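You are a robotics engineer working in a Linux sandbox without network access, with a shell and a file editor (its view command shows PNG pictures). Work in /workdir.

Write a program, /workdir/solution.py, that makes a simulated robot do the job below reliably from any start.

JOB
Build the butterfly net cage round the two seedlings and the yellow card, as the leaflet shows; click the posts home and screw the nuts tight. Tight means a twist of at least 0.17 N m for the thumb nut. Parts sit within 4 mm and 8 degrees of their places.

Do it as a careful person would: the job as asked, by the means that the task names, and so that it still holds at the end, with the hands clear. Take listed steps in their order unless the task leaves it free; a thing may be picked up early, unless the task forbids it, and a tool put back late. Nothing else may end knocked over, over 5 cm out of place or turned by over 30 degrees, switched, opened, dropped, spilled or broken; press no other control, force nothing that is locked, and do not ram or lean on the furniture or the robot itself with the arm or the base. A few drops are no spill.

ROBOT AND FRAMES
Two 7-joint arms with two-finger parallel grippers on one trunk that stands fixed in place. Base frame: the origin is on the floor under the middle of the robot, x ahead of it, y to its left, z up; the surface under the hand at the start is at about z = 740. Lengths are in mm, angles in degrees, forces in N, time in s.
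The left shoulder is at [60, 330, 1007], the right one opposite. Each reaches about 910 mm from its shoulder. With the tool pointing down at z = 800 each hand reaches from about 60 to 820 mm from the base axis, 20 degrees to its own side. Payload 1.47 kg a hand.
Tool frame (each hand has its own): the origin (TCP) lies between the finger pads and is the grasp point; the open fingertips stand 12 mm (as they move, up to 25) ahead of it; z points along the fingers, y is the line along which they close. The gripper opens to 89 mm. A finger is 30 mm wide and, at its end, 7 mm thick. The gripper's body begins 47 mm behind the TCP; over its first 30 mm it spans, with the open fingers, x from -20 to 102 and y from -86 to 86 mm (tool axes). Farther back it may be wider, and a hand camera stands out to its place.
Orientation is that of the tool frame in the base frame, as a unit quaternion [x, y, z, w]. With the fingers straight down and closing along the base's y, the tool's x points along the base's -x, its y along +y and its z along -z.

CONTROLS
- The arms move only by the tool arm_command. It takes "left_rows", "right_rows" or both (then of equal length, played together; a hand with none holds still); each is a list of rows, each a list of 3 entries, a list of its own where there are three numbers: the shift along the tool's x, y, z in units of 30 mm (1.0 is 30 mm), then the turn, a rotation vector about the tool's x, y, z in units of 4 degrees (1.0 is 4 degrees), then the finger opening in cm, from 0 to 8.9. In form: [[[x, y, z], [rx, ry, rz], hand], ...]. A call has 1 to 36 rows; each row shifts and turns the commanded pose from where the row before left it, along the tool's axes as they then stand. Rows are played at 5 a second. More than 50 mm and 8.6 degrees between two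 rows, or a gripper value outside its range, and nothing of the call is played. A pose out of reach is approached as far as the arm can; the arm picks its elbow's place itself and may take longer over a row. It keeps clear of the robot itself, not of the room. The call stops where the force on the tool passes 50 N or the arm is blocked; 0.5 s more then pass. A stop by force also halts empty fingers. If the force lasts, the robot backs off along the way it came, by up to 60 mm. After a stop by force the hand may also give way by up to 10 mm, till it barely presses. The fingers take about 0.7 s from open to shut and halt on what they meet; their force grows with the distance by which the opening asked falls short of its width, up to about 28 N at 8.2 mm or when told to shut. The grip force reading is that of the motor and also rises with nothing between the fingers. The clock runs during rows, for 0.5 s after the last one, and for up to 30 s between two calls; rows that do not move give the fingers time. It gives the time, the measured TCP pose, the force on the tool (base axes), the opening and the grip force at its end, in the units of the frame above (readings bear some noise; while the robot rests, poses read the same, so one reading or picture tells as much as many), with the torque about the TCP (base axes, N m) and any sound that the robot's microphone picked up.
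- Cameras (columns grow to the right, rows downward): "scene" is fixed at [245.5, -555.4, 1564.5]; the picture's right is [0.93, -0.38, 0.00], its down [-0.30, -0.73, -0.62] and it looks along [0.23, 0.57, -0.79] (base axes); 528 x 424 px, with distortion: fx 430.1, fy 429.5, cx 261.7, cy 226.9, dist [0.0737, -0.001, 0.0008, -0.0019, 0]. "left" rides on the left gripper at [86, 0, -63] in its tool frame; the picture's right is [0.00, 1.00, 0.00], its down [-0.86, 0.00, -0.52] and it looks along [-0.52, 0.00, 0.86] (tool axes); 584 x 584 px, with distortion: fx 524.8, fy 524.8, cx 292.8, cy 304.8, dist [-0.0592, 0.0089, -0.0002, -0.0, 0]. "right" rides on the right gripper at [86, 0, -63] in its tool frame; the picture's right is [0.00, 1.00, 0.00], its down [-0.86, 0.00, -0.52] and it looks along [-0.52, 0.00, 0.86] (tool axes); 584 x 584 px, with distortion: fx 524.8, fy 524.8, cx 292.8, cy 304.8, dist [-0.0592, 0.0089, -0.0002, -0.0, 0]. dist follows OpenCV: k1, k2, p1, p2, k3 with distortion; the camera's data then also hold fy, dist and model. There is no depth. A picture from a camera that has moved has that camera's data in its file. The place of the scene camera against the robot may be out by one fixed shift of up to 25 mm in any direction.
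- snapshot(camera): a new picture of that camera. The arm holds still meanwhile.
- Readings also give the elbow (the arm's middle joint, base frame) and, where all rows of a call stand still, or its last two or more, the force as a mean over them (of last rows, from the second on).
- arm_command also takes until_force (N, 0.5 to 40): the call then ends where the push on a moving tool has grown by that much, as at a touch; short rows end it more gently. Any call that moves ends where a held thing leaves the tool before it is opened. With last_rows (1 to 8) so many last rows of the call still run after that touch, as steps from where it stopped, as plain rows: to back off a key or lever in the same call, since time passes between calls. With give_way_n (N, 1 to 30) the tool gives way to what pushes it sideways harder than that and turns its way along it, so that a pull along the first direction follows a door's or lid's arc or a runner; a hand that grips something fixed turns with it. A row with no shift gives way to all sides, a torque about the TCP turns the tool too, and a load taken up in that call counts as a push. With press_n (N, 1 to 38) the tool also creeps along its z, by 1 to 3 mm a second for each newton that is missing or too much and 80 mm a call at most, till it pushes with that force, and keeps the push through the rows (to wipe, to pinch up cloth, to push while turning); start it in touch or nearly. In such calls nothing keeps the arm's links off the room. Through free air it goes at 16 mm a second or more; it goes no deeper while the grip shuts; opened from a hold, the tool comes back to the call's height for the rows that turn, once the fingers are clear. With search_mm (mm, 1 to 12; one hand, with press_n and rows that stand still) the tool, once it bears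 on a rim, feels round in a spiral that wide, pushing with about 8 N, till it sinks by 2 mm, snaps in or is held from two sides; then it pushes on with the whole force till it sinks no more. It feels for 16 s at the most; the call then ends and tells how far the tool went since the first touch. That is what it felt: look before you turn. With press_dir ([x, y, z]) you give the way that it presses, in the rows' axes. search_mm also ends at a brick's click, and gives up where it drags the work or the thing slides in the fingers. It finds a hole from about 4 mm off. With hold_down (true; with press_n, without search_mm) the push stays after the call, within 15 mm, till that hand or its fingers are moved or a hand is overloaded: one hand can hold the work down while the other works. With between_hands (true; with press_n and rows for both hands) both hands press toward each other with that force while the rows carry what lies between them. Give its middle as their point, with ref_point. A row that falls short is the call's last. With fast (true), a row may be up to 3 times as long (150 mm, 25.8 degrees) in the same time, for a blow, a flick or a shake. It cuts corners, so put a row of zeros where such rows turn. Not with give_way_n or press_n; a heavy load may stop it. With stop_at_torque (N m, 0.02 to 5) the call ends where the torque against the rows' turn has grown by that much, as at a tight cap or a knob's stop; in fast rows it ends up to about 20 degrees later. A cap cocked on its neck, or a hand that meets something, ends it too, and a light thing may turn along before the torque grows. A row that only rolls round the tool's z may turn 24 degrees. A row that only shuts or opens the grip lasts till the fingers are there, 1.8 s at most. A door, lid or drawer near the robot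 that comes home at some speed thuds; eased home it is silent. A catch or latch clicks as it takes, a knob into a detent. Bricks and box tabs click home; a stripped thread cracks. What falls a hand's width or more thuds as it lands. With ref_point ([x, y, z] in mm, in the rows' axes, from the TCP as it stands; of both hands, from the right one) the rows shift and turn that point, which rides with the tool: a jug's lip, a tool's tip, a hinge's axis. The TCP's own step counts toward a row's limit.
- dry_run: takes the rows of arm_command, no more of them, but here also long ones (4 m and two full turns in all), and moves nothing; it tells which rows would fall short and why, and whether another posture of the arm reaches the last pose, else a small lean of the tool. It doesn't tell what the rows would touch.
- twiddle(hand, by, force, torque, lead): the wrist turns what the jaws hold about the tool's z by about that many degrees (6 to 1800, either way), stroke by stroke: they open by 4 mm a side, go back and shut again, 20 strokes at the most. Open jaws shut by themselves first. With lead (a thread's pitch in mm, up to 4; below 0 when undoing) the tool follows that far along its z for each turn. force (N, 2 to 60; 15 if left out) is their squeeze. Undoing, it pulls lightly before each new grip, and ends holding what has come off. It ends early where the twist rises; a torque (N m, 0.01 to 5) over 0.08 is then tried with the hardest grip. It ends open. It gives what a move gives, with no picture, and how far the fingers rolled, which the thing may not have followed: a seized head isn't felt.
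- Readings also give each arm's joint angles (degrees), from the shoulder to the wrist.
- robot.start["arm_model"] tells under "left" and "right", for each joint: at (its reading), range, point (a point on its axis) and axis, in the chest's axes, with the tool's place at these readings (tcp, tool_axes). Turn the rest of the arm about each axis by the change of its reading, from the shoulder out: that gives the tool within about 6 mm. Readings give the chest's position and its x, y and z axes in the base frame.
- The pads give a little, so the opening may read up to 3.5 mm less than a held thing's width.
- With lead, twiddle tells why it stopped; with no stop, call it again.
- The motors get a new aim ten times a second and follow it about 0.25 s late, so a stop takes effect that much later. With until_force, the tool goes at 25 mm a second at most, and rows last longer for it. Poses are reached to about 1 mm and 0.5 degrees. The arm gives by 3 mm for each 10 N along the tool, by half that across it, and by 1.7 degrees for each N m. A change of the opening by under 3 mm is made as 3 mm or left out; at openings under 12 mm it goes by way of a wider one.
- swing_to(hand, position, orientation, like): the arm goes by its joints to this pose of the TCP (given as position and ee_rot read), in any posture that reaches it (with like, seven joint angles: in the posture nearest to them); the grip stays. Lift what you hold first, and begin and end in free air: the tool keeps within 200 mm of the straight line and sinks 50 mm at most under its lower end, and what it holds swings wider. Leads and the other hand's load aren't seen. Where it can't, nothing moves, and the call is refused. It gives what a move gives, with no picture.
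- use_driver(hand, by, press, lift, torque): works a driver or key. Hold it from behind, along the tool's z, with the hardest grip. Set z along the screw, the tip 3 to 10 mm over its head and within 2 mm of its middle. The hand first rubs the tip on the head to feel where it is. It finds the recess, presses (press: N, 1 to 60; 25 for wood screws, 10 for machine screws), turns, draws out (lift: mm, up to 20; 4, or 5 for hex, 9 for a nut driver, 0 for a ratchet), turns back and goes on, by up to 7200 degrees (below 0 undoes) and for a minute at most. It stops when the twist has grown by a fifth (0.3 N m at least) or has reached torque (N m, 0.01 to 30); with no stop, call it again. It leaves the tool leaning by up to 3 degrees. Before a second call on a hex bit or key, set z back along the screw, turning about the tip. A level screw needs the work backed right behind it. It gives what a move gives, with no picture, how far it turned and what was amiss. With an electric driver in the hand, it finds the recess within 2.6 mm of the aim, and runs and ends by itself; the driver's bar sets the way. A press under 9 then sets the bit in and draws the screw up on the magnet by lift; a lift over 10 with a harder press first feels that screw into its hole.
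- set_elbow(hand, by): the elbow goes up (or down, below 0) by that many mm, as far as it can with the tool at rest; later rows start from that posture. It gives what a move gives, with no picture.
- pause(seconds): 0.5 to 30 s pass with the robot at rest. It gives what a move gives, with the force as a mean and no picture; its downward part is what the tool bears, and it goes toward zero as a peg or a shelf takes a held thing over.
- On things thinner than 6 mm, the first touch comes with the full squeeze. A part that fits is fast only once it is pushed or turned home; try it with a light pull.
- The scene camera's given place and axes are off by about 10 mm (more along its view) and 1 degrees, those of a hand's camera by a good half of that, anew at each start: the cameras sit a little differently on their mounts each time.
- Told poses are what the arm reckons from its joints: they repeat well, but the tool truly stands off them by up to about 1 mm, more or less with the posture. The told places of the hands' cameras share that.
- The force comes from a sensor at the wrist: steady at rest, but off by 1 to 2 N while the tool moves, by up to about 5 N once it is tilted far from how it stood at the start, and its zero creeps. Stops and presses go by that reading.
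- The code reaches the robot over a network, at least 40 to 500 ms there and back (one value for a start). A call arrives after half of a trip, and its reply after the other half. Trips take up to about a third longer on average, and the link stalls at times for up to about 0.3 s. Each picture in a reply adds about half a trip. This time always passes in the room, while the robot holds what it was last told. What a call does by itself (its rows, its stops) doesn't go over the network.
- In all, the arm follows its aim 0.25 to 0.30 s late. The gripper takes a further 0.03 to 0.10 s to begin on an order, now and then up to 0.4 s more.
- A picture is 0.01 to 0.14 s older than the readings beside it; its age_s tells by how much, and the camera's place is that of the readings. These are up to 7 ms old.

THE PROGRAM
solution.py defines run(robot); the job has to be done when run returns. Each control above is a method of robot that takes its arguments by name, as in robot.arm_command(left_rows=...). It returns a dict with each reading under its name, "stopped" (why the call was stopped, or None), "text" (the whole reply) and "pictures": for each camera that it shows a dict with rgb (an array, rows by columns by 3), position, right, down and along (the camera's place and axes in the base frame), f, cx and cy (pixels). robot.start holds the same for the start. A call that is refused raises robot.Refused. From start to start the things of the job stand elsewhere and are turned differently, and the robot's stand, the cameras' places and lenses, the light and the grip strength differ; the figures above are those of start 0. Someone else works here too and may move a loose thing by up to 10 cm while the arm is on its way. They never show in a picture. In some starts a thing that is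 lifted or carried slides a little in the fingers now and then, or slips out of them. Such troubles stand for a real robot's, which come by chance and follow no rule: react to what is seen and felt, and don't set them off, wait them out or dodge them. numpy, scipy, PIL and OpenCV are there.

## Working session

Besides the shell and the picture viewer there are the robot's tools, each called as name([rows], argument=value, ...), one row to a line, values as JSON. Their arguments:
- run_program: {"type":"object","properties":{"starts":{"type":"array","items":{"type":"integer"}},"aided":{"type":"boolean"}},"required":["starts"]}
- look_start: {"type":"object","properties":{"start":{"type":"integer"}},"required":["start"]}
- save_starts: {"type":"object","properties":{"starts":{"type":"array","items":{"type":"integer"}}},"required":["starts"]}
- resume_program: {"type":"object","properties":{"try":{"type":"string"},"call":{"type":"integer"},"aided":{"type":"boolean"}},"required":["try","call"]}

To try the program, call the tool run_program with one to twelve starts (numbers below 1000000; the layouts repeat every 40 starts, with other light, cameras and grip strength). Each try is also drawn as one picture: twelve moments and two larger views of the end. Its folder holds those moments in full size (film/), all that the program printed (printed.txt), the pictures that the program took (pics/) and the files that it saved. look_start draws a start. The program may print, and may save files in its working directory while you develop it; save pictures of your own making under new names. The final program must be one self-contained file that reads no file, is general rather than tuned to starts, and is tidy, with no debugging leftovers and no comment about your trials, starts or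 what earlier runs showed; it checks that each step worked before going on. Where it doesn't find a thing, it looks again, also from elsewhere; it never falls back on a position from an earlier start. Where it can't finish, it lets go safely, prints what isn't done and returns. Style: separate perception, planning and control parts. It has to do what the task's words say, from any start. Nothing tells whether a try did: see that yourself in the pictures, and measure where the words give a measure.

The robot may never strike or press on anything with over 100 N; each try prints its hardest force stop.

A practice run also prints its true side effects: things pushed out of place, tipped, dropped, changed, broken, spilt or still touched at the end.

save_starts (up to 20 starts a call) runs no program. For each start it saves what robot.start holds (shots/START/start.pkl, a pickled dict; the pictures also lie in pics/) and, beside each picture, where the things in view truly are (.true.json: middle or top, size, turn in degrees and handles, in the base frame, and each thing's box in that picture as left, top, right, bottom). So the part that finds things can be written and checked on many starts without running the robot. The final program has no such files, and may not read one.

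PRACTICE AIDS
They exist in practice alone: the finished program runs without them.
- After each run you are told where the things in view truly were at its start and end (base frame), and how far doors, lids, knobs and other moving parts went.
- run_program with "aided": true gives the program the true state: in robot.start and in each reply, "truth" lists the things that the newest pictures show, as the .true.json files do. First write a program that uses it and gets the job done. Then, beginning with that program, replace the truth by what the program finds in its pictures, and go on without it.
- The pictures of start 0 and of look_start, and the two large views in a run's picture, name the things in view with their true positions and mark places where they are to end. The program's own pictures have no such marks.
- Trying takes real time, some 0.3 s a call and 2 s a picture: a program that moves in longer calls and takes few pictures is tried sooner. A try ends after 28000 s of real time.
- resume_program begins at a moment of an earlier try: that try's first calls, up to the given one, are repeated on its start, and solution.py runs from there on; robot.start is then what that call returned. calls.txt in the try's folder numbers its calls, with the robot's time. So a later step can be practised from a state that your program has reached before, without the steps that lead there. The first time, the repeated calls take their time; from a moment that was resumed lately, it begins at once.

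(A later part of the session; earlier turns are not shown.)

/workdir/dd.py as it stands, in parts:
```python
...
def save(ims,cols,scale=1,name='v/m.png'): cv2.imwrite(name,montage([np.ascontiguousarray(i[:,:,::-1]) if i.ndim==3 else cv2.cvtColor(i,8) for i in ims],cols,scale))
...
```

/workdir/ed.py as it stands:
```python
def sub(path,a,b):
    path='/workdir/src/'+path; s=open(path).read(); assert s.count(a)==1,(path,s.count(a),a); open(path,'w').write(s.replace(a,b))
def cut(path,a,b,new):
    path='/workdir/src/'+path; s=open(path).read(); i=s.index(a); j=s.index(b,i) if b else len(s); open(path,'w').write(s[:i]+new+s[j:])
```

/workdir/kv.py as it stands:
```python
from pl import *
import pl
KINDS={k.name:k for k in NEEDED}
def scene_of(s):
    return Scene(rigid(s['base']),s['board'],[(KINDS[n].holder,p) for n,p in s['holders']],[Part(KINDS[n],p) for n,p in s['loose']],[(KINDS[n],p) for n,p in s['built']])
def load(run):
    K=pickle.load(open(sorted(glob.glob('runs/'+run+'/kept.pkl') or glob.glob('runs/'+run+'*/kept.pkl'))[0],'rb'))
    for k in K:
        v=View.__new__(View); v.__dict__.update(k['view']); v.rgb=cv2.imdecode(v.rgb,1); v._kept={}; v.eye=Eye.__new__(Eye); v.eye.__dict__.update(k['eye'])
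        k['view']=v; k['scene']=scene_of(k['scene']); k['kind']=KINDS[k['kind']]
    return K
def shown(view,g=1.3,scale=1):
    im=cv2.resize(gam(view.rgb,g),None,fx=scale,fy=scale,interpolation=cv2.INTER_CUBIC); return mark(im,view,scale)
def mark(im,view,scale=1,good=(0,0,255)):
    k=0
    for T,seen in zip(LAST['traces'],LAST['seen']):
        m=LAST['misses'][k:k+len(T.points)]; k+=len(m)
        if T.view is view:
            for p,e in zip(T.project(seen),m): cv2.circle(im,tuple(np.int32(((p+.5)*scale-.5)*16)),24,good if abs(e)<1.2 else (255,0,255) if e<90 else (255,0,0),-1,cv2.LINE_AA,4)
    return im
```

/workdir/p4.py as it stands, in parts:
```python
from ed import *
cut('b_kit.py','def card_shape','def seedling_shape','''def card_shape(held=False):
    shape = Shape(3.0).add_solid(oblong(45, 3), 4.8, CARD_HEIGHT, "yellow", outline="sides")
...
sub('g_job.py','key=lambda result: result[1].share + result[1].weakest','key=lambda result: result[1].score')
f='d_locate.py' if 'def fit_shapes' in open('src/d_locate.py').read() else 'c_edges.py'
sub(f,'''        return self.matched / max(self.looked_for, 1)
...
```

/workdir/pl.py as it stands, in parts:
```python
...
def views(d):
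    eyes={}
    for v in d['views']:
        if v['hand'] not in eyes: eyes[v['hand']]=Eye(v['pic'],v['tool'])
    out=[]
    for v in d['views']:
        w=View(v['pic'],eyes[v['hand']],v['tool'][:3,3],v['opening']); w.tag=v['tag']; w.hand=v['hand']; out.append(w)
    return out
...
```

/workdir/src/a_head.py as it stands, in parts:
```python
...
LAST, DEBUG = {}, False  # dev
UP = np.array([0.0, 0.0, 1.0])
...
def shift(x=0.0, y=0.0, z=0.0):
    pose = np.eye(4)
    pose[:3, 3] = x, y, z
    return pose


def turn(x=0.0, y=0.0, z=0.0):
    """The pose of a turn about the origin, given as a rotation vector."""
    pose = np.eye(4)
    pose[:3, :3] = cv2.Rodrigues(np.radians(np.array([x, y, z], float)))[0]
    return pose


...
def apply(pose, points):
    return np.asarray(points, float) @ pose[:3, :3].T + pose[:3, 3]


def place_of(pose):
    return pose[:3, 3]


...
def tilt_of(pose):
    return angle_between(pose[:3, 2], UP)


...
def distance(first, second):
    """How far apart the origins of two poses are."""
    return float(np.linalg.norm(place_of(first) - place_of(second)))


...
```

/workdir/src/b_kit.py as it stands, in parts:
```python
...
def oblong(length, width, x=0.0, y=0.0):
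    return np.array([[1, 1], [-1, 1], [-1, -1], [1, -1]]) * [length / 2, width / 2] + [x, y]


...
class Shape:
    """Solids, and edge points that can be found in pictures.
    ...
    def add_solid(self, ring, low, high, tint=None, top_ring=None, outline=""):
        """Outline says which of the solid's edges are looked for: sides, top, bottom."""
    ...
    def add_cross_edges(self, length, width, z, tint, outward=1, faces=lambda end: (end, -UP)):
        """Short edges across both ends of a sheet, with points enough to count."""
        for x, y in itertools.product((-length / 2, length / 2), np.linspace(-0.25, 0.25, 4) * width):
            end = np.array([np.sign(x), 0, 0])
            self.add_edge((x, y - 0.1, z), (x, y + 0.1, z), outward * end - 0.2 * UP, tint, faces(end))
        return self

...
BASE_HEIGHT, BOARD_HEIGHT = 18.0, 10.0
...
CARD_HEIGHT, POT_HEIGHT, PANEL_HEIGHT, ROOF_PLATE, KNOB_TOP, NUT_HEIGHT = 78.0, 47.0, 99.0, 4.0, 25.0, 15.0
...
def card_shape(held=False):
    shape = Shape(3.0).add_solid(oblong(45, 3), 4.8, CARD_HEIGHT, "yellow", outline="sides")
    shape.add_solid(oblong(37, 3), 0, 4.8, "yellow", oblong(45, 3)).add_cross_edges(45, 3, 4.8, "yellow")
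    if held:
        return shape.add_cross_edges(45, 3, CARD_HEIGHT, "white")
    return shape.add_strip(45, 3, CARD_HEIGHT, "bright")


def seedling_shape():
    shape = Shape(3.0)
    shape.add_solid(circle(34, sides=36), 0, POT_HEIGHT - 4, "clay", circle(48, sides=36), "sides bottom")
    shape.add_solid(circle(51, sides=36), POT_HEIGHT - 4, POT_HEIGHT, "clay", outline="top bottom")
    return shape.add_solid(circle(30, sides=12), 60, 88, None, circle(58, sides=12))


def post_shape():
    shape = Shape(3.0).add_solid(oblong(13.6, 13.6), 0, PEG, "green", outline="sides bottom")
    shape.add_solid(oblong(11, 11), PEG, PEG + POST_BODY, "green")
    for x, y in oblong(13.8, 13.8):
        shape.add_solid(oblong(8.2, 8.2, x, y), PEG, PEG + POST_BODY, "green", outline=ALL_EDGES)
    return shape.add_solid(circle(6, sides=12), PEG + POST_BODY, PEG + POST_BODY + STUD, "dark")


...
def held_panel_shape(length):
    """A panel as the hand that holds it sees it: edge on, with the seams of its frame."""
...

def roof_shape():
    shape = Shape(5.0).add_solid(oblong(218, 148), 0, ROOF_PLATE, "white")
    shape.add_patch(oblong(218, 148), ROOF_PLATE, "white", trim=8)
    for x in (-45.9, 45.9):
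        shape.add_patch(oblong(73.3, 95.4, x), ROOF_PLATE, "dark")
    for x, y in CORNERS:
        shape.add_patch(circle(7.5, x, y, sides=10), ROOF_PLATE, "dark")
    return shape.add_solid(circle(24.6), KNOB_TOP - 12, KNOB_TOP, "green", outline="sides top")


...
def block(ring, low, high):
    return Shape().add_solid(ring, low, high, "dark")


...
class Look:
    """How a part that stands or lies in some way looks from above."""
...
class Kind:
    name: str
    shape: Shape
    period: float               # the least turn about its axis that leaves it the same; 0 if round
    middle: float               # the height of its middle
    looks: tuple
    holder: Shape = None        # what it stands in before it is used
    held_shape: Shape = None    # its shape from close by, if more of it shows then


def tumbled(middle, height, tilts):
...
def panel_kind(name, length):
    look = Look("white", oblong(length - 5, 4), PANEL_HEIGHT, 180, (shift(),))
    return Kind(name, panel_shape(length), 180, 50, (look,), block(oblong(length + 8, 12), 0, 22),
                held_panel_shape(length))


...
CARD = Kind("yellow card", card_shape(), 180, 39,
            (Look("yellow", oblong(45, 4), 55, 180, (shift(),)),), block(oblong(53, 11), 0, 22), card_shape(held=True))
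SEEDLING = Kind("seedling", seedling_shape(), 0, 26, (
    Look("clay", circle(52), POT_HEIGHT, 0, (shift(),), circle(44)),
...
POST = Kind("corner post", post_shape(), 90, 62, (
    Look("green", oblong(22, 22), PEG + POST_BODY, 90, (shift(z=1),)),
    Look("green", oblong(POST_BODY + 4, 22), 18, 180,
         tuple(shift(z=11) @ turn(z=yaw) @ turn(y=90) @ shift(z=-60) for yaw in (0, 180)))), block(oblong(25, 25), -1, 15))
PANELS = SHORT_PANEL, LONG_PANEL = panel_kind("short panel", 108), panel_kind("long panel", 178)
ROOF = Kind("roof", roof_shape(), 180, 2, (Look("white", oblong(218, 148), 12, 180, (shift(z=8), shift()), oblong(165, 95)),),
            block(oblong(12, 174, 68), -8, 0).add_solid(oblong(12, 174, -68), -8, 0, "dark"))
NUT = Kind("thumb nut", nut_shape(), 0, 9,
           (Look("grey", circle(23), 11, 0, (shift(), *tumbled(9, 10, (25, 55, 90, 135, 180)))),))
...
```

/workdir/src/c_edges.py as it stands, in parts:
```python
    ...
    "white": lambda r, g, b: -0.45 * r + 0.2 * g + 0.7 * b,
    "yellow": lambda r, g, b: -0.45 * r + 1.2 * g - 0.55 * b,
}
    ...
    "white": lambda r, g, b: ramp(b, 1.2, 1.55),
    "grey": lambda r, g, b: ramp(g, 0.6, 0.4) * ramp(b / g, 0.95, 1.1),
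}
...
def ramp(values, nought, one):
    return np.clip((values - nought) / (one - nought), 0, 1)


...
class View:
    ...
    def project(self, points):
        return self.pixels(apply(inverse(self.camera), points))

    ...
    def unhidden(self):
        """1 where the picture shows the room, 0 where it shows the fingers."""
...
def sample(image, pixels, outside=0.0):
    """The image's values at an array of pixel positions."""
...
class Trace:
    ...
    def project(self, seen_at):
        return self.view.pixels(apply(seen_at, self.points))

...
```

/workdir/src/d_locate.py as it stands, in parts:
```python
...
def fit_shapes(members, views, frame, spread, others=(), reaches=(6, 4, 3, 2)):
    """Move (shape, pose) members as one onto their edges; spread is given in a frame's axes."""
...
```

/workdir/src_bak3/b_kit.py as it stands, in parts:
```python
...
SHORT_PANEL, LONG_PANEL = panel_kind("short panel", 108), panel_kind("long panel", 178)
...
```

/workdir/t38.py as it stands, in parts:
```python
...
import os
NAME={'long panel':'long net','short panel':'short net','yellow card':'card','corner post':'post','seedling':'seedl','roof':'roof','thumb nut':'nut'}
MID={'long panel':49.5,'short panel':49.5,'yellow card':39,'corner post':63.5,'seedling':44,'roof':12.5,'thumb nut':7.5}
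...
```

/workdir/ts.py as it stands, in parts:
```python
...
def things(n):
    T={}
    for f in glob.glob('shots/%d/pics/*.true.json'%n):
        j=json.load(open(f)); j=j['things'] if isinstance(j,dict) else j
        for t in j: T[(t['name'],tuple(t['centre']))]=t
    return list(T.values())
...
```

View /workdir/v/m.png

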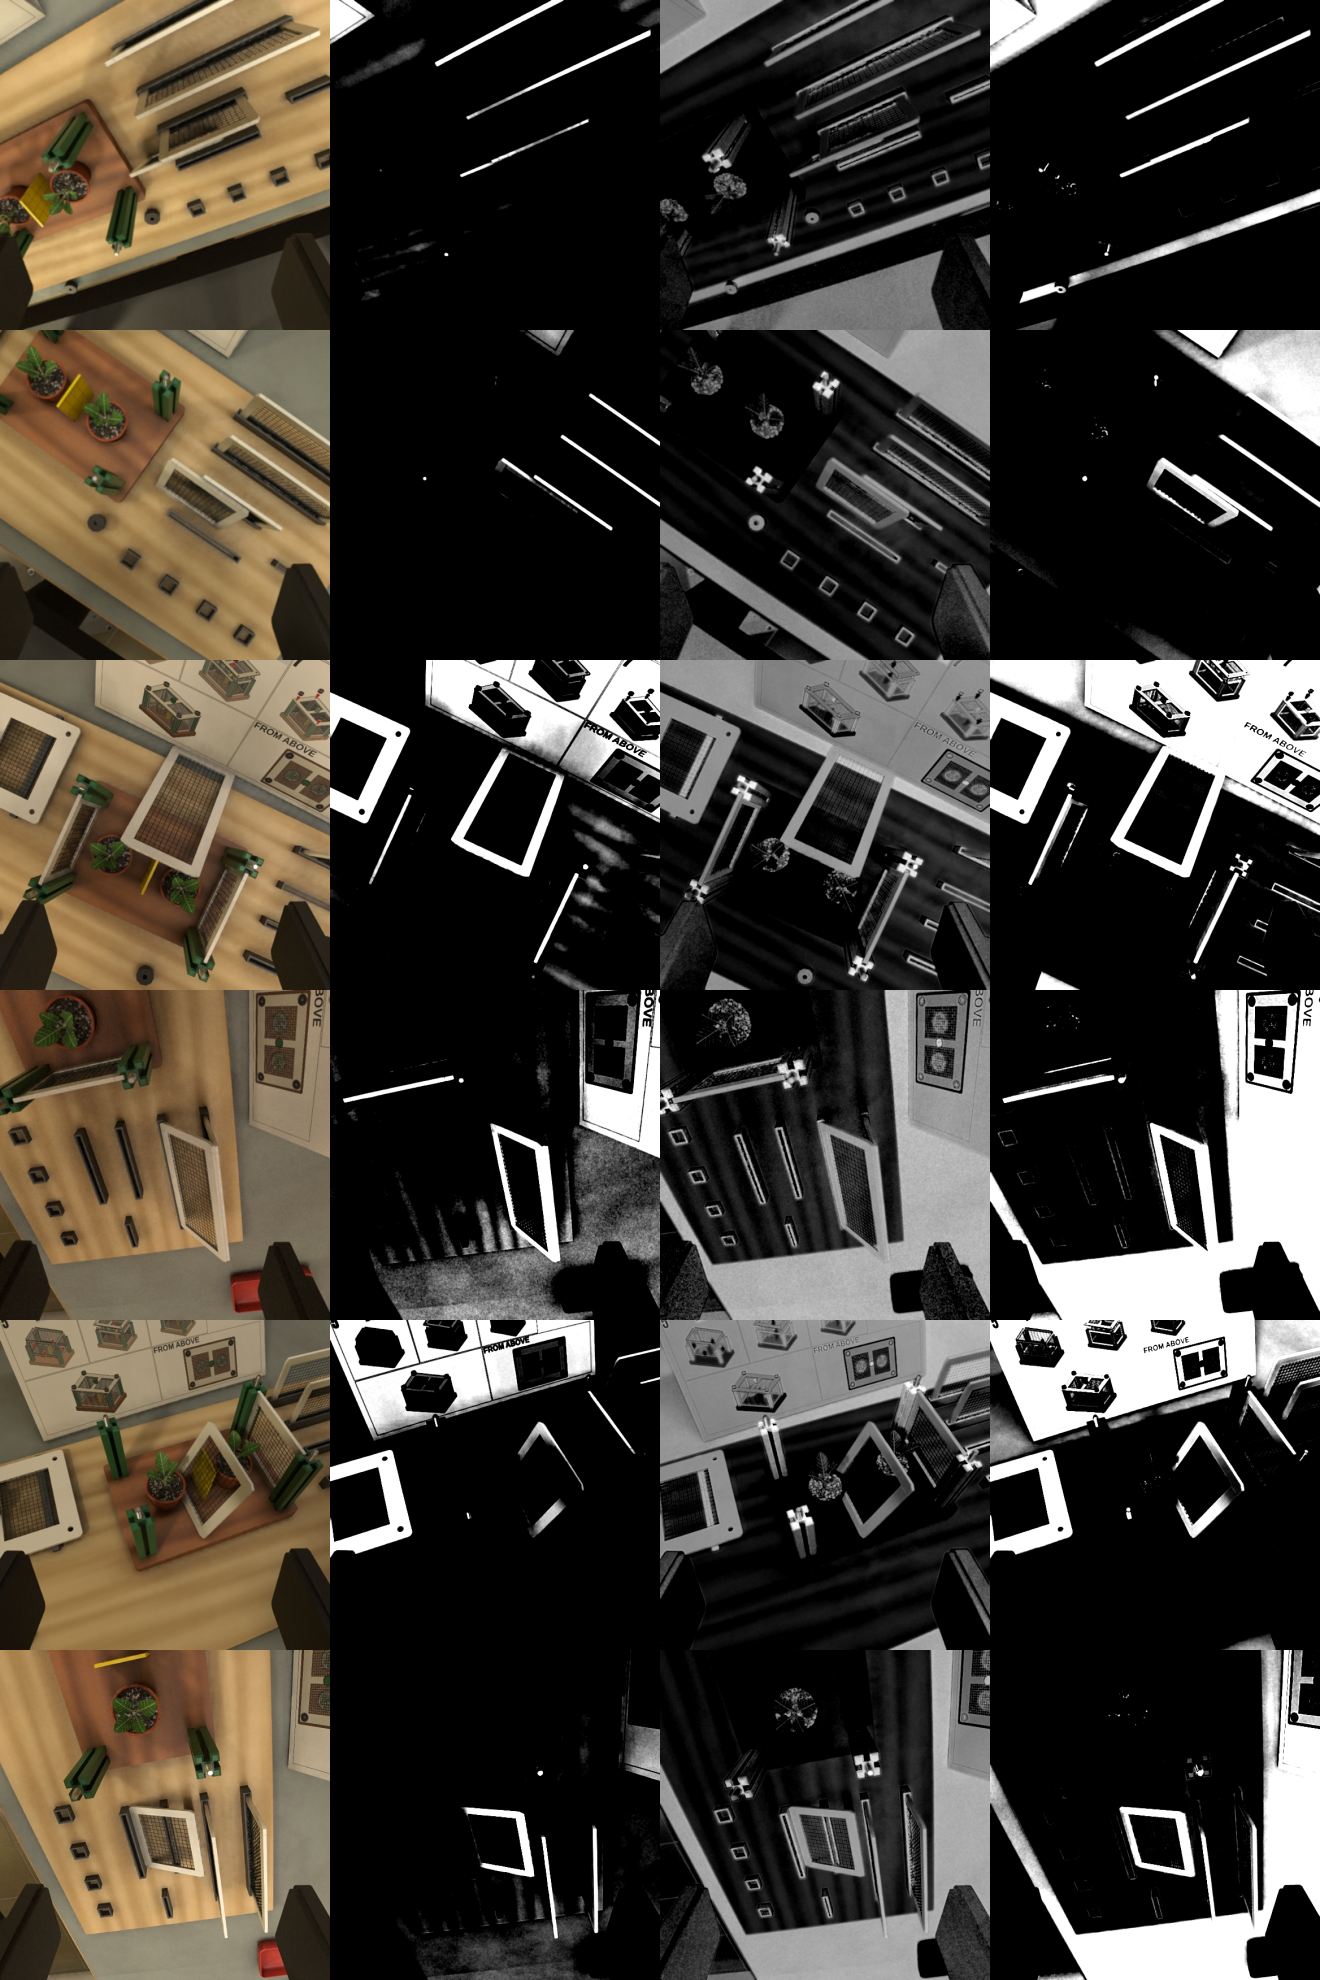

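```bash
cd /workdir && python3 - <<'E'
from ed import *
sub('b_kit.py','''def seedling_shape():''','''def whole_card_shape():
    shape = Shape(3.0).add_solid(oblong(45, 3), 4.8, CARD_HEIGHT, "yellow", outline="sides top")
    shape.spacing = 1.0
    return shape.add_solid(oblong(38, 3), 0, 4.8, "yellow", oblong(45, 3), "sides").add_cross_edges(0, 0, 0, "yellow")


def seedling_shape():''') if False else None
sub('b_kit.py','''def seedling_shape():''','''def whole_card_shape():
    shape = Shape(3.0).add_solid(oblong(45, 3), 4.8, CARD_HEIGHT, "yellow", outline="sides top")
    return shape.add_solid(oblong(38, 3), 0, 4.8, "yellow", oblong(45, 3), "sides bottom")


def seedling_shape():''')
sub('b_kit.py','''def roof_shape():''','''def whole_panel_shape(length):
    """A panel's frame, inside and out."""
    shape = Shape(5.0)
    for low in (0, PANEL_HEIGHT - 13):
        shape.add_solid(oblong(length - 2, 4), low, low + 13, "pale", outline="top bottom")
    for x in (-1, 1):
        shape.add_solid(oblong(11, 4, x * (length - 11) / 2), 6, PANEL_HEIGHT - 6, "pale", outline="sides")
    return shape


def roof_shape():''')
sub('b_kit.py','''    held_shape: Shape = None    # its shape from close by, if more of it shows then
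''','''    held_shape: Shape = None    # its shape from close by, if more of it shows then
    whole_shape: Shape = None   # its shape from any side, if it may come to lie anyhow
''')
sub('b_kit.py','''                held_panel_shape(length))''','''                held_panel_shape(length), whole_panel_shape(length))''')
sub('b_kit.py','''(Look("yellow", oblong(45, 4), 55, 180, (shift(),)),), block(oblong(53, 11), 0, 22), card_shape(held=True))''','''(Look("yellow", oblong(45, 4), 55, 180, (shift(),)),), block(oblong(53, 11), 0, 22),
            card_shape(held=True), whole_card_shape())''')
sub('b_kit.py','''for yaw in (0, 180)))), block(oblong(25, 25), -1, 15))''','''for yaw in (0, 180)))), block(oblong(25, 25), -1, 15),
    whole_shape=post_shape())''')
sub('b_kit.py','''-8, 0, "dark"))
NUT''','''-8, 0, "dark"), whole_shape=roof_shape())
NUT''')
sub('c_edges.py','''    "yellow": lambda r, g, b: -0.45''','''    "pale": lambda r, g, b: b - 0.93 * r,
    "yellow": lambda r, g, b: -0.45''')
sub('c_edges.py','''    "grey": lambda''','''    "pale": lambda r, g, b: ramp(b - r, 0.0, 0.3),
    "grey": lambda''')
open('src/d_mgfallen.py','w').write('''

VOXEL, SEARCH_BOX = 3.0, np.array([240.0, 240.0, 90.0])         # half the size of the space that is searched


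def standing_out(view, mark, scene):
    """How much more of a colour each pixel has than those round it. Known things of that colour count little."""
    weight = view.unhidden()
    known = np.ones_like(weight)
    for shape, pose in scene.things():
        for solid in shape.solids:
            if solid.tint in {"pale": ("white",), "green": ("green", None)}.get(mark, (mark,)):
                cv2.fillConvexPoly(known, cv2.convexHull(np.int32(view.project(apply(pose, solid.corners)))), 0.3)
    marked = view.marked(mark)
    around = cv2.GaussianBlur(marked * weight, (0, 0), 20) / np.maximum(cv2.GaussianBlur(weight, (0, 0), 20), 0.01)
    return (marked - around) * weight * cv2.erode(known, np.ones((5, 5)))


class Cloud:
    """Where in space a colour stands out in several views."""

    def __init__(self, views, mark, scene, near):
        self.corner = np.array([*near[:2] - SEARCH_BOX[:2], scene.board_height - BOARD_HEIGHT - VOXEL])
        self.size = np.int32(2 * SEARCH_BOX / VOXEL)
        points = np.moveaxis(np.indices(self.size, np.float32), 0, -1) * VOXEL + self.corner
        self.values = np.mean([sample(standing_out(view, mark, scene), view.project(points)) for view in views], 0)
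        self.peaks = points[self.values >= np.sort(self.values, None)[-3000]]

    def scores(self, values, points, places, turns):
        """The mean of a cloud's values at a part's points, for many places and turns of it."""
        moved = np.einsum("nij,pj->npi", turns.as_matrix().astype(np.float32), np.float32(points / VOXEL), optimize=True)
        index = np.int32(moved + np.float32((places - self.corner) / VOXEL + 0.5)[:, None])
        return values[tuple(np.moveaxis(np.clip(index, 0, self.size - 1), -1, 0))].mean(1)

    def likely_poses(self, points, count):
        """Poses that put points where the colour is: the best of many tries, each improved step by step."""
        chance = np.random.default_rng(0)
        turns = Rotation.from_quat(chance.normal(size=(150000, 4)))
        places = chance.choice(self.peaks, len(turns)) - turns.apply(chance.choice(points, len(turns)))
        for blur, kept, steps in ((2.0, 500, (8, 8, 6, 6, 4)), (1.0, 150, (4, 4, 3, 3, 2)), (0.5, 50, (2, 2, 1, 1))):
            values = ndimage.gaussian_filter(self.values, blur)
            best = np.argsort(-self.scores(values, points, places, turns))[:kept]
            places, turns = places[best], turns[best]
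            for step in steps:
                parents = np.repeat(np.arange(kept), 30)
                changes = chance.normal(0, step, (len(parents), 6)) * chance.random((len(parents), 1))
                places = places[parents] + changes[:, :3]
                turns = Rotation.from_rotvec(np.radians(changes[:, 3:])) * turns[parents]
                scores = self.scores(values, points, places, turns).reshape(kept, -1)
                best = scores.argmax(1) + 30 * np.arange(kept)
                places, turns = places[best], turns[best]
        poses = []
        for index in np.argsort(-scores.max(1)):
            pose = shift(*places[index]) @ turn(*np.degrees(turns[index].as_rotvec()))
            if all(distance(pose, other) > 5 for other in poses):
                poses.append(pose)
        return poses[:count]


def fit_fallen(kind, views, scene, guess, without=None):
    """Fit a part in any attitude near a guess; returns its pose and the fit."""
    middle = shift(*apply(guess, kind.middle * UP))
    fit = fit_shapes([(kind.whole_shape, guess)], views, middle, [6, 6, 6, 8, 8, 8], scene.things(without), (8, 5, 3, 2, 2))
    return fit.move @ guess, fit


def find_fallen(kind, views, scene, near):
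    """A part that has come to lie anyhow near a point, or None."""
    shape, mark = kind.whole_shape, {"white": "pale"}.get(kind.looks[0].mark, kind.looks[0].mark)
    edges = shape.edges[shape.tints == shape.solids[0].tint]
    points = edges[:, 0] - 2 * edges[:, 2] - kind.middle * UP
    results = []
    for pose in Cloud(views, mark, scene, near).likely_poses(points[::len(points) // 60 + 1], 3):
        for flip, roll in itertools.product((0, 180), (0, 30, 60) if kind is POST else (0,)):
            guess = pose @ turn(x=flip) @ turn(z=roll) @ shift(z=-kind.middle)
            results.append(fit_fallen(kind, views, scene, guess))
            if DEBUG: print("   ", place_of(pose), apply(results[-1][0], kind.middle * UP), round(tilt_of(results[-1][0])), "%.2f %.2f %d" % (results[-1][1].share, results[-1][1].weakest, results[-1][1].matched))  # dev
    return max(results, key=lambda result: result[1].score)
''')
E
cat > t47.py <<'E'
from kv import *
import time, multiprocessing as mp
cv2.setNumThreads(1)
NAMES={CARD:'card',POST:'post',SHORT_PANEL:'short net',LONG_PANEL:'long net',ROOF:'roof'}
use=[int(c) for c in sys.argv[2]] if len(sys.argv)>2 else [0,1,2,3]
def job(a):
    d,g=a
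    K=[k for k in load(d[5:]) if k['tag']=='drop'][g:g+4]
    if not K: return None
    k=K[0]; V=[K[i]['view'] for i in use if i<len(K)]; t=time.process_time()
    res=find_fallen(k['kind'],V,k['scene'],place_of(k['held'])); t=time.process_time()-t
    if res is None: return d[-3:]+' none', k['view'].rgb[::2,::2][:280,:280].copy()
    pose=res[0] if isinstance(res,tuple) else res.pose
    pose,fit=fit_fallen(k['kind'],V,k['scene'],pose)
    mid=apply(pose,[0,0,{POST:63.5,ROOF:12.5}.get(k['kind'],k['kind'].middle)])
    tr=[x for q in K for x in q['truth'] if NAMES[k['kind']] in x['name'] and 'centre' in x]
    tr=min(tr,key=lambda x:np.linalg.norm(mid-x['centre'])) if tr else dict(centre=mid*0,tilt=-1)
    im=shown(V[min(1,len(V)-1)]); c=np.int32(np.clip(V[min(1,len(V)-1)].project(mid),140,444)); im=im[c[1]-140:c[1]+140,c[0]-140:c[0]+140].copy(); cv2.putText(im,d[-3:],(4,16),0,.55,(255,255,0),2)
    return '%s %-12s err %s tilt %.0f/%s share %.2f %.2f/%d  %.1fs'%(d[-3:],k['kind'].name,mid-tr['centre'],tilt_of(pose),tr.get('tilt'),fit.share,fit.weakest,fit.matched,t), im
jobs=[(d,g) for d in sorted(glob.glob('runs/'+sys.argv[1]+'*')) for g in (0,4)]
with mp.Pool(int(__import__('os').cpu_count())) as p: R=[r for r in p.map(job,jobs,1) if r]
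for r in R: print(r[0])
save([r[1] for r in R],5)
E
nproc; OMP_NUM_THREADS=1 python3 t47.py 047
```

```text
2
200 long panel   err [0.94 0.15 0.94] tilt 91/89 share 0.90 0.76/623  1.5s
202 long panel   err [-287.29  215.71  -87.69] tilt 7/91 share 0.08 0.03/17  1.4s
204 long panel   err [-80.09  -1.75 -33.24] tilt 90/90 share 0.71 0.47/70  1.2s
206 short panel  err [0.79 0.4  0.17] tilt 87/93 share 0.85 0.73/415  1.0s
207 short panel  err [-224.89   39.87 -128.12] tilt 90/0 share 0.17 0.11/51  1.2s
208 short panel  err [-214.9    20.34 -119.17] tilt 175/20 share 0.26 0.12/101  1.2s
209 short panel  err [-1.01 -0.82  0.13] tilt 115/63 share 0.77 0.68/312  1.5s
211 short panel  err [-185.59   66.43  -94.97] tilt 90/0 share 0.24 0.17/73  1.4s
212 short panel  err [ 0.42  0.55 -0.22] tilt 90/90 share 0.88 0.86/323  1.3s
214 long panel   err [ 0.04 -0.94 -0.09] tilt 146/34 share 0.77 0.75/501  1.4s
215 long panel   err [-330.43 -134.81 -116.85] tilt 91/0 share 0.42 0.35/65  1.3s
218 short panel  err [ 0.48  0.54 -0.24] tilt 180/0 share 0.84 0.71/221  1.3s
```

```bash
cd /workdir && python3 - <<'E'
from ed import *
cut('d_mgfallen.py','''    marked = view.marked(mark)
    around''','''

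class Cloud''','''    marked = view.marked(mark) * weight
    return cv2.morphologyEx(marked, cv2.MORPH_TOPHAT, np.ones((width, width))) * cv2.erode(known, np.ones((5, 5)))
''')
sub('d_mgfallen.py','def standing_out(view, mark, scene):','def standing_out(view, mark, width, scene):')
sub('d_mgfallen.py','def __init__(self, views, mark, scene, near):','def __init__(self, views, mark, width, scene, near):')
sub('d_mgfallen.py','standing_out(view, mark, scene), view.project(points)) for view in views], 0)','standing_out(view, mark, width, scene), view.project(points)) for view in views], 0)')
sub('d_mgfallen.py','values = ndimage.gaussian_filter(self.values, blur)','values = np.pad(ndimage.gaussian_filter(self.values, blur)[1:-1, 1:-1, 1:-1], 1)')
sub('d_mgfallen.py','Cloud(views, mark, scene, near)','Cloud(views, mark, 27 if kind in PANELS else 91, scene, near)')
E
OMP_NUM_THREADS=1 python3 t47.py 047; cat > t48.py <<'E'
from kv import *
ims=[]
for d in sys.argv[1:]:
    K=[k for k in load(d) if k['tag']=='drop']
    for k in K[:4]:
        ims.append(cv2.resize(np.uint8(255*standing_out(k['view'],'pale',27,k['scene'])),(380,380),interpolation=cv2.INTER_AREA))
save(ims,4)
E
python3 t48.py 047_start202 047_start204 047_start208 047_start211
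```

```text
200 long panel   err [0.94 0.15 0.94] tilt 91/89 share 0.90 0.76/624  1.5s
202 long panel   err [ 5.35 87.39 55.95] tilt 86/91 share 0.22 0.18/79  1.4s
204 long panel   err [-15.8   42.02  31.59] tilt 88/90 share 0.37 0.32/90  1.2s
206 short panel  err [0.79 0.4  0.17] tilt 87/93 share 0.85 0.73/415  1.1s
207 short panel  err [146.23  77.59 -33.87] tilt 18/0 share 0.32 0.26/90  1.1s
208 short panel  err [ 0.28  0.24 -0.09] tilt 161/20 share 0.83 0.74/247  1.2s
209 short panel  err [-0.1  -0.82  0.57] tilt 65/63 share 0.78 0.68/314  1.4s
211 short panel  err [178.24  62.69  -6.65] tilt 92/0 share 0.37 0.32/73  1.3s
212 short panel  err [ 0.42  0.55 -0.22] tilt 90/90 share 0.88 0.86/323  1.1s
214 long panel   err [ 0.04 -0.94 -0.09] tilt 146/34 share 0.77 0.75/501  1.3s
215 long panel   err [ 30.17 133.07  62.08] tilt 60/93 share 0.25 0.22/69  1.3s
218 short panel  err [ 0.48  0.54 -0.24] tilt 180/0 share 0.84 0.71/221  1.2s
```

View /workdir/v/m.png

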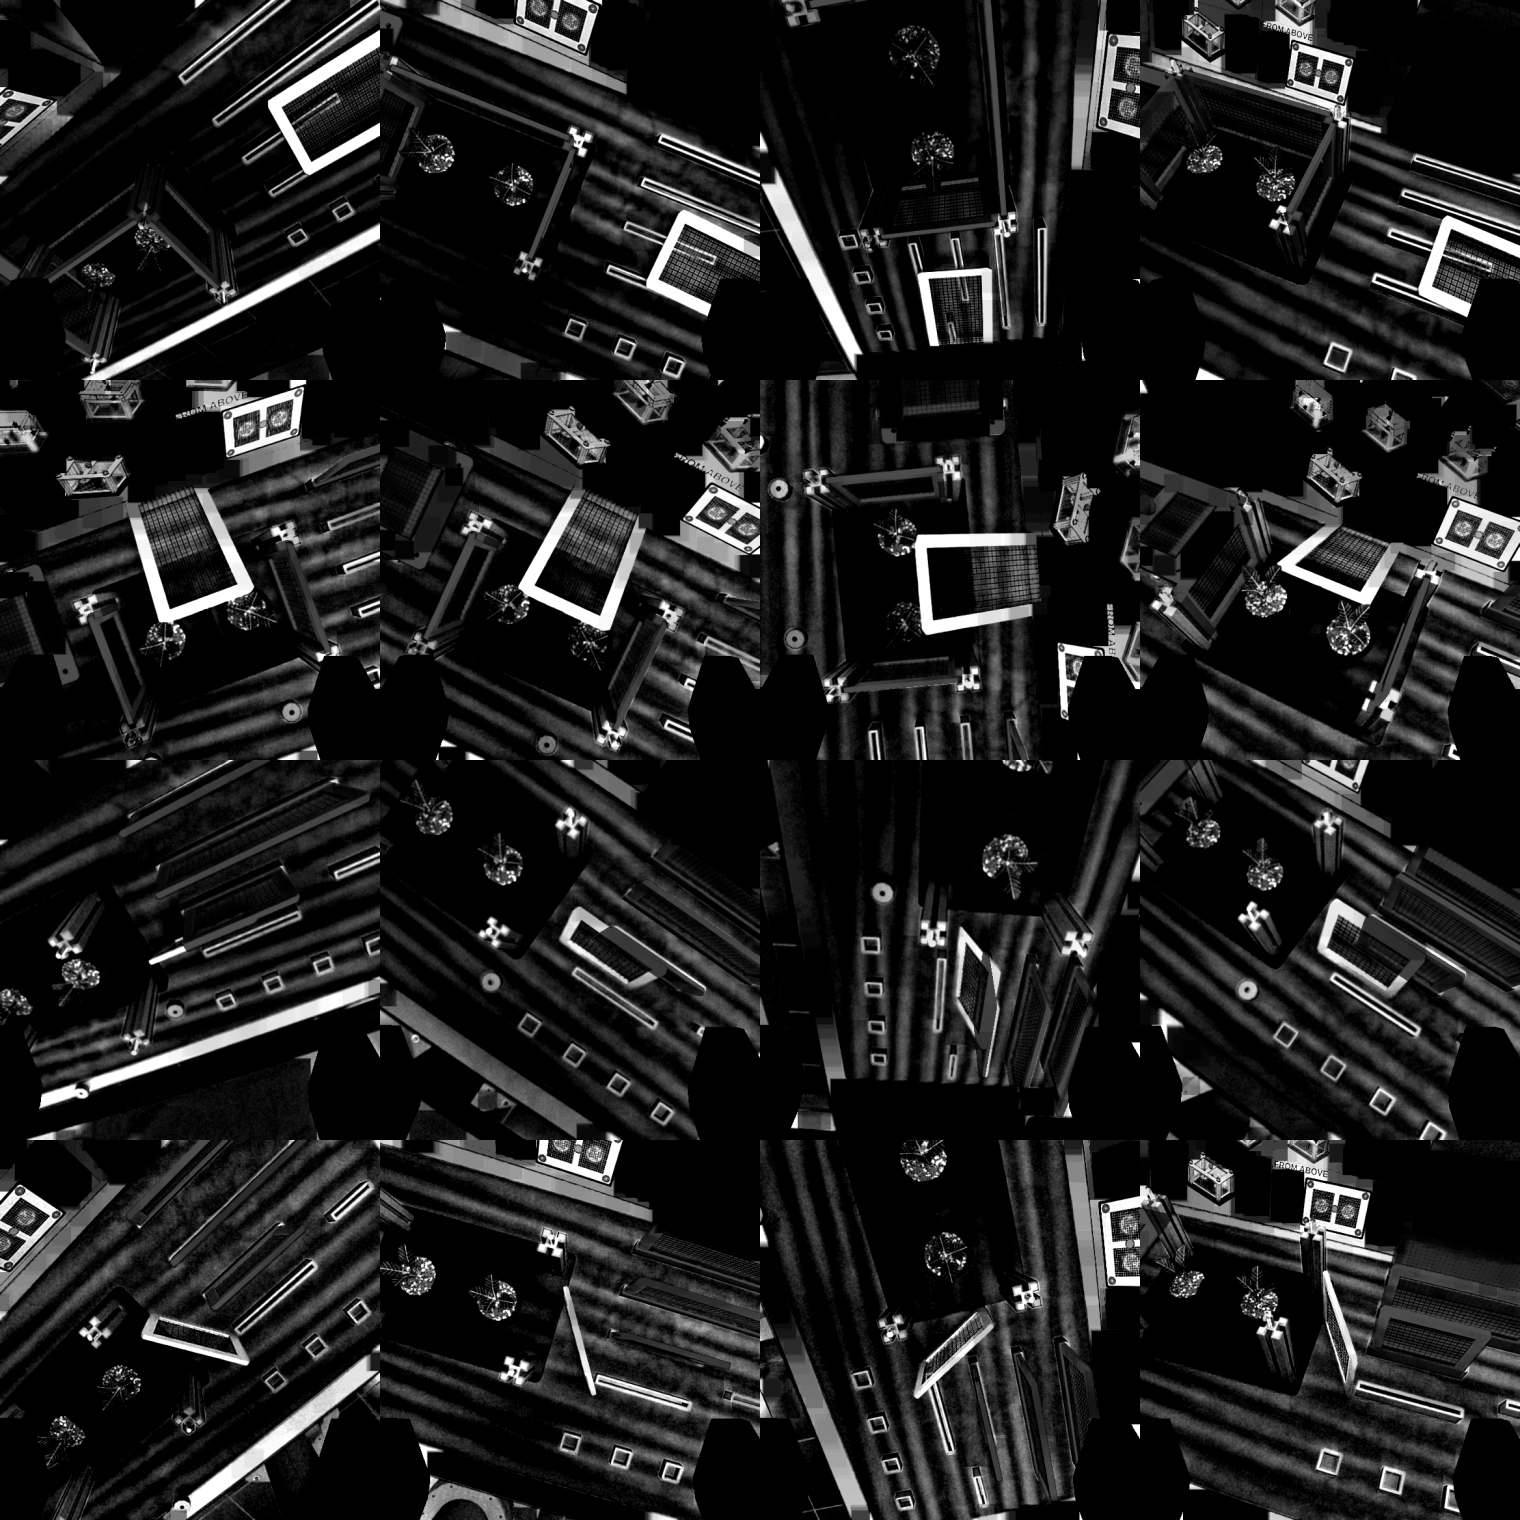

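```bash
cd /workdir && python3 - <<'E'
from ed import *
sub('d_mgfallen.py','view.project(points)) for view in views], 0)','view.project(points)) for view in views], 0) ** 2')
sub('d_mgfallen.py','ndimage.gaussian_filter(self.values, blur)[1:-1','ndimage.gaussian_filter(ndimage.maximum_filter(self.values, grow), blur)[1:-1')
sub('d_mgfallen.py','for blur, kept, steps in ((2.0, 500, (8, 8, 6, 6, 4)), (1.0, 150, (4, 4, 3, 3, 2)), (0.5, 50, (2, 2, 1, 1))):','for grow, blur, kept, steps in ((3, 1.0, 1500, (10, 8, 8, 6, 6, 4)), (1, 1.0, 300, (4, 4, 3, 3, 2)), (1, 0.5, 100, (2, 2, 1, 1))):')
sub('d_mgfallen.py','''    known = np.ones_like(weight)
''','''    known = cv2.fillConvexPoly(np.full_like(weight, 0.5), cv2.convexHull(np.int32(view.project(np.linspace(scene.board, np.roll(scene.board, 1, 0), 30).reshape(-1, 3)))), 1)
''')
E
OMP_NUM_THREADS=1 python3 t47.py 047; OMP_NUM_THREADS=1 python3 t47.py 048
```

```text
200 long panel   err [0.94 0.15 0.94] tilt 91/89 share 0.90 0.76/623  1.6s
202 long panel   err [ 1.92  0.28 -0.28] tilt 91/91 share 0.77 0.62/332  1.9s
204 long panel   err [ 1.55 -0.53  0.5 ] tilt 90/90 share 0.91 0.88/572  1.8s
206 short panel  err [0.79 0.4  0.17] tilt 87/93 share 0.85 0.73/415  1.4s
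207 short panel  err [7.22 0.22 6.88] tilt 90/0 share 0.64 0.56/156  1.6s
208 short panel  err [0.62 0.23 0.85] tilt 19/20 share 0.83 0.74/247  1.6s
209 short panel  err [-1.01 -0.82  0.15] tilt 115/63 share 0.77 0.68/313  1.5s
211 short panel  err [ 0.21  0.49 -0.93] tilt 180/0 share 0.83 0.75/249  1.7s
212 short panel  err [ 0.42  0.55 -0.22] tilt 90/90 share 0.88 0.86/323  1.6s
214 long panel   err [ 0.04 -0.94 -0.09] tilt 146/34 share 0.77 0.75/501  1.7s
215 long panel   err [-25.89  95.73  98.18] tilt 98/93 share 0.39 0.34/105  1.8s
218 short panel  err [ 0.48  0.54 -0.24] tilt 180/0 share 0.84 0.71/221  1.6s
219 yellow card  err [-4.62  0.73 -6.08] tilt 92/90 share 0.54 0.42/95  1.5s
219 corner post  err [ 0.05 -0.04  0.07] tilt 91/90 share 0.91 0.88/318  2.8s
220 yellow card  err [ 1.43  1.33 13.01] tilt 169/90 share 0.30 0.12/33  1.5s
220 corner post  err [ 0.31  0.3  -1.48] tilt 0/0 share 0.90 0.66/182  2.8s
221 yellow card  err [-0.3  -2.14  1.63] tilt 122/90 share 0.33 0.18/51  1.4s
221 corner post  err [ 0.11 -0.18 -0.39] tilt 0/0 share 0.87 0.72/195  2.8s
222 yellow card  err [-1.52  4.84  0.59] tilt 173/90 share 0.40 0.17/35  1.5s
222 corner post  err [-0.5  -0.59 -0.69] tilt 90/90 share 0.92 0.90/310  2.8s
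223 yellow card  err [-1.48  0.56 -1.7 ] tilt 71/73 share 0.99 0.97/290  1.7s
223 corner post  err [-1.14  0.7  -1.  ] tilt 0/0 share 0.90 0.86/161  3.1s
224 yellow card  err [ 0.37 -0.47 -0.92] tilt 0/1 share 0.82 0.76/115  1.3s
224 corner post  err [ 0.79  1.62 -2.52] tilt 99/98 share 0.93 0.86/283  2.8s
226 yellow card  err [ 0.09  0.97 -0.19] tilt 1/0 share 0.92 0.86/149  1.6s
226 corner post  err [-0.21  0.29 -1.35] tilt 0/0 share 0.86 0.76/169  2.8s
228 yellow card  err [ 0.35 -0.11  0.56] tilt 76/77 share 0.98 0.96/292  1.5s
228 corner post  err [-0.14  0.54 -0.59] tilt 0/0 share 0.80 0.70/156  2.9s
230 yellow card  err [-1.  -0.7  0.4] tilt 80/81 share 0.99 0.96/288  1.6s
230 corner post  err [-0.47 -0.69 -0.09] tilt 90/90 share 0.70 0.46/158  2.7s
233 yellow card  err [-0.48  0.05 -0.13] tilt 14/14 share 0.97 0.93/121  1.6s
233 corner post  err [ 0.07  0.51 -0.63] tilt 90/90 share 0.92 0.88/271  2.6s
```

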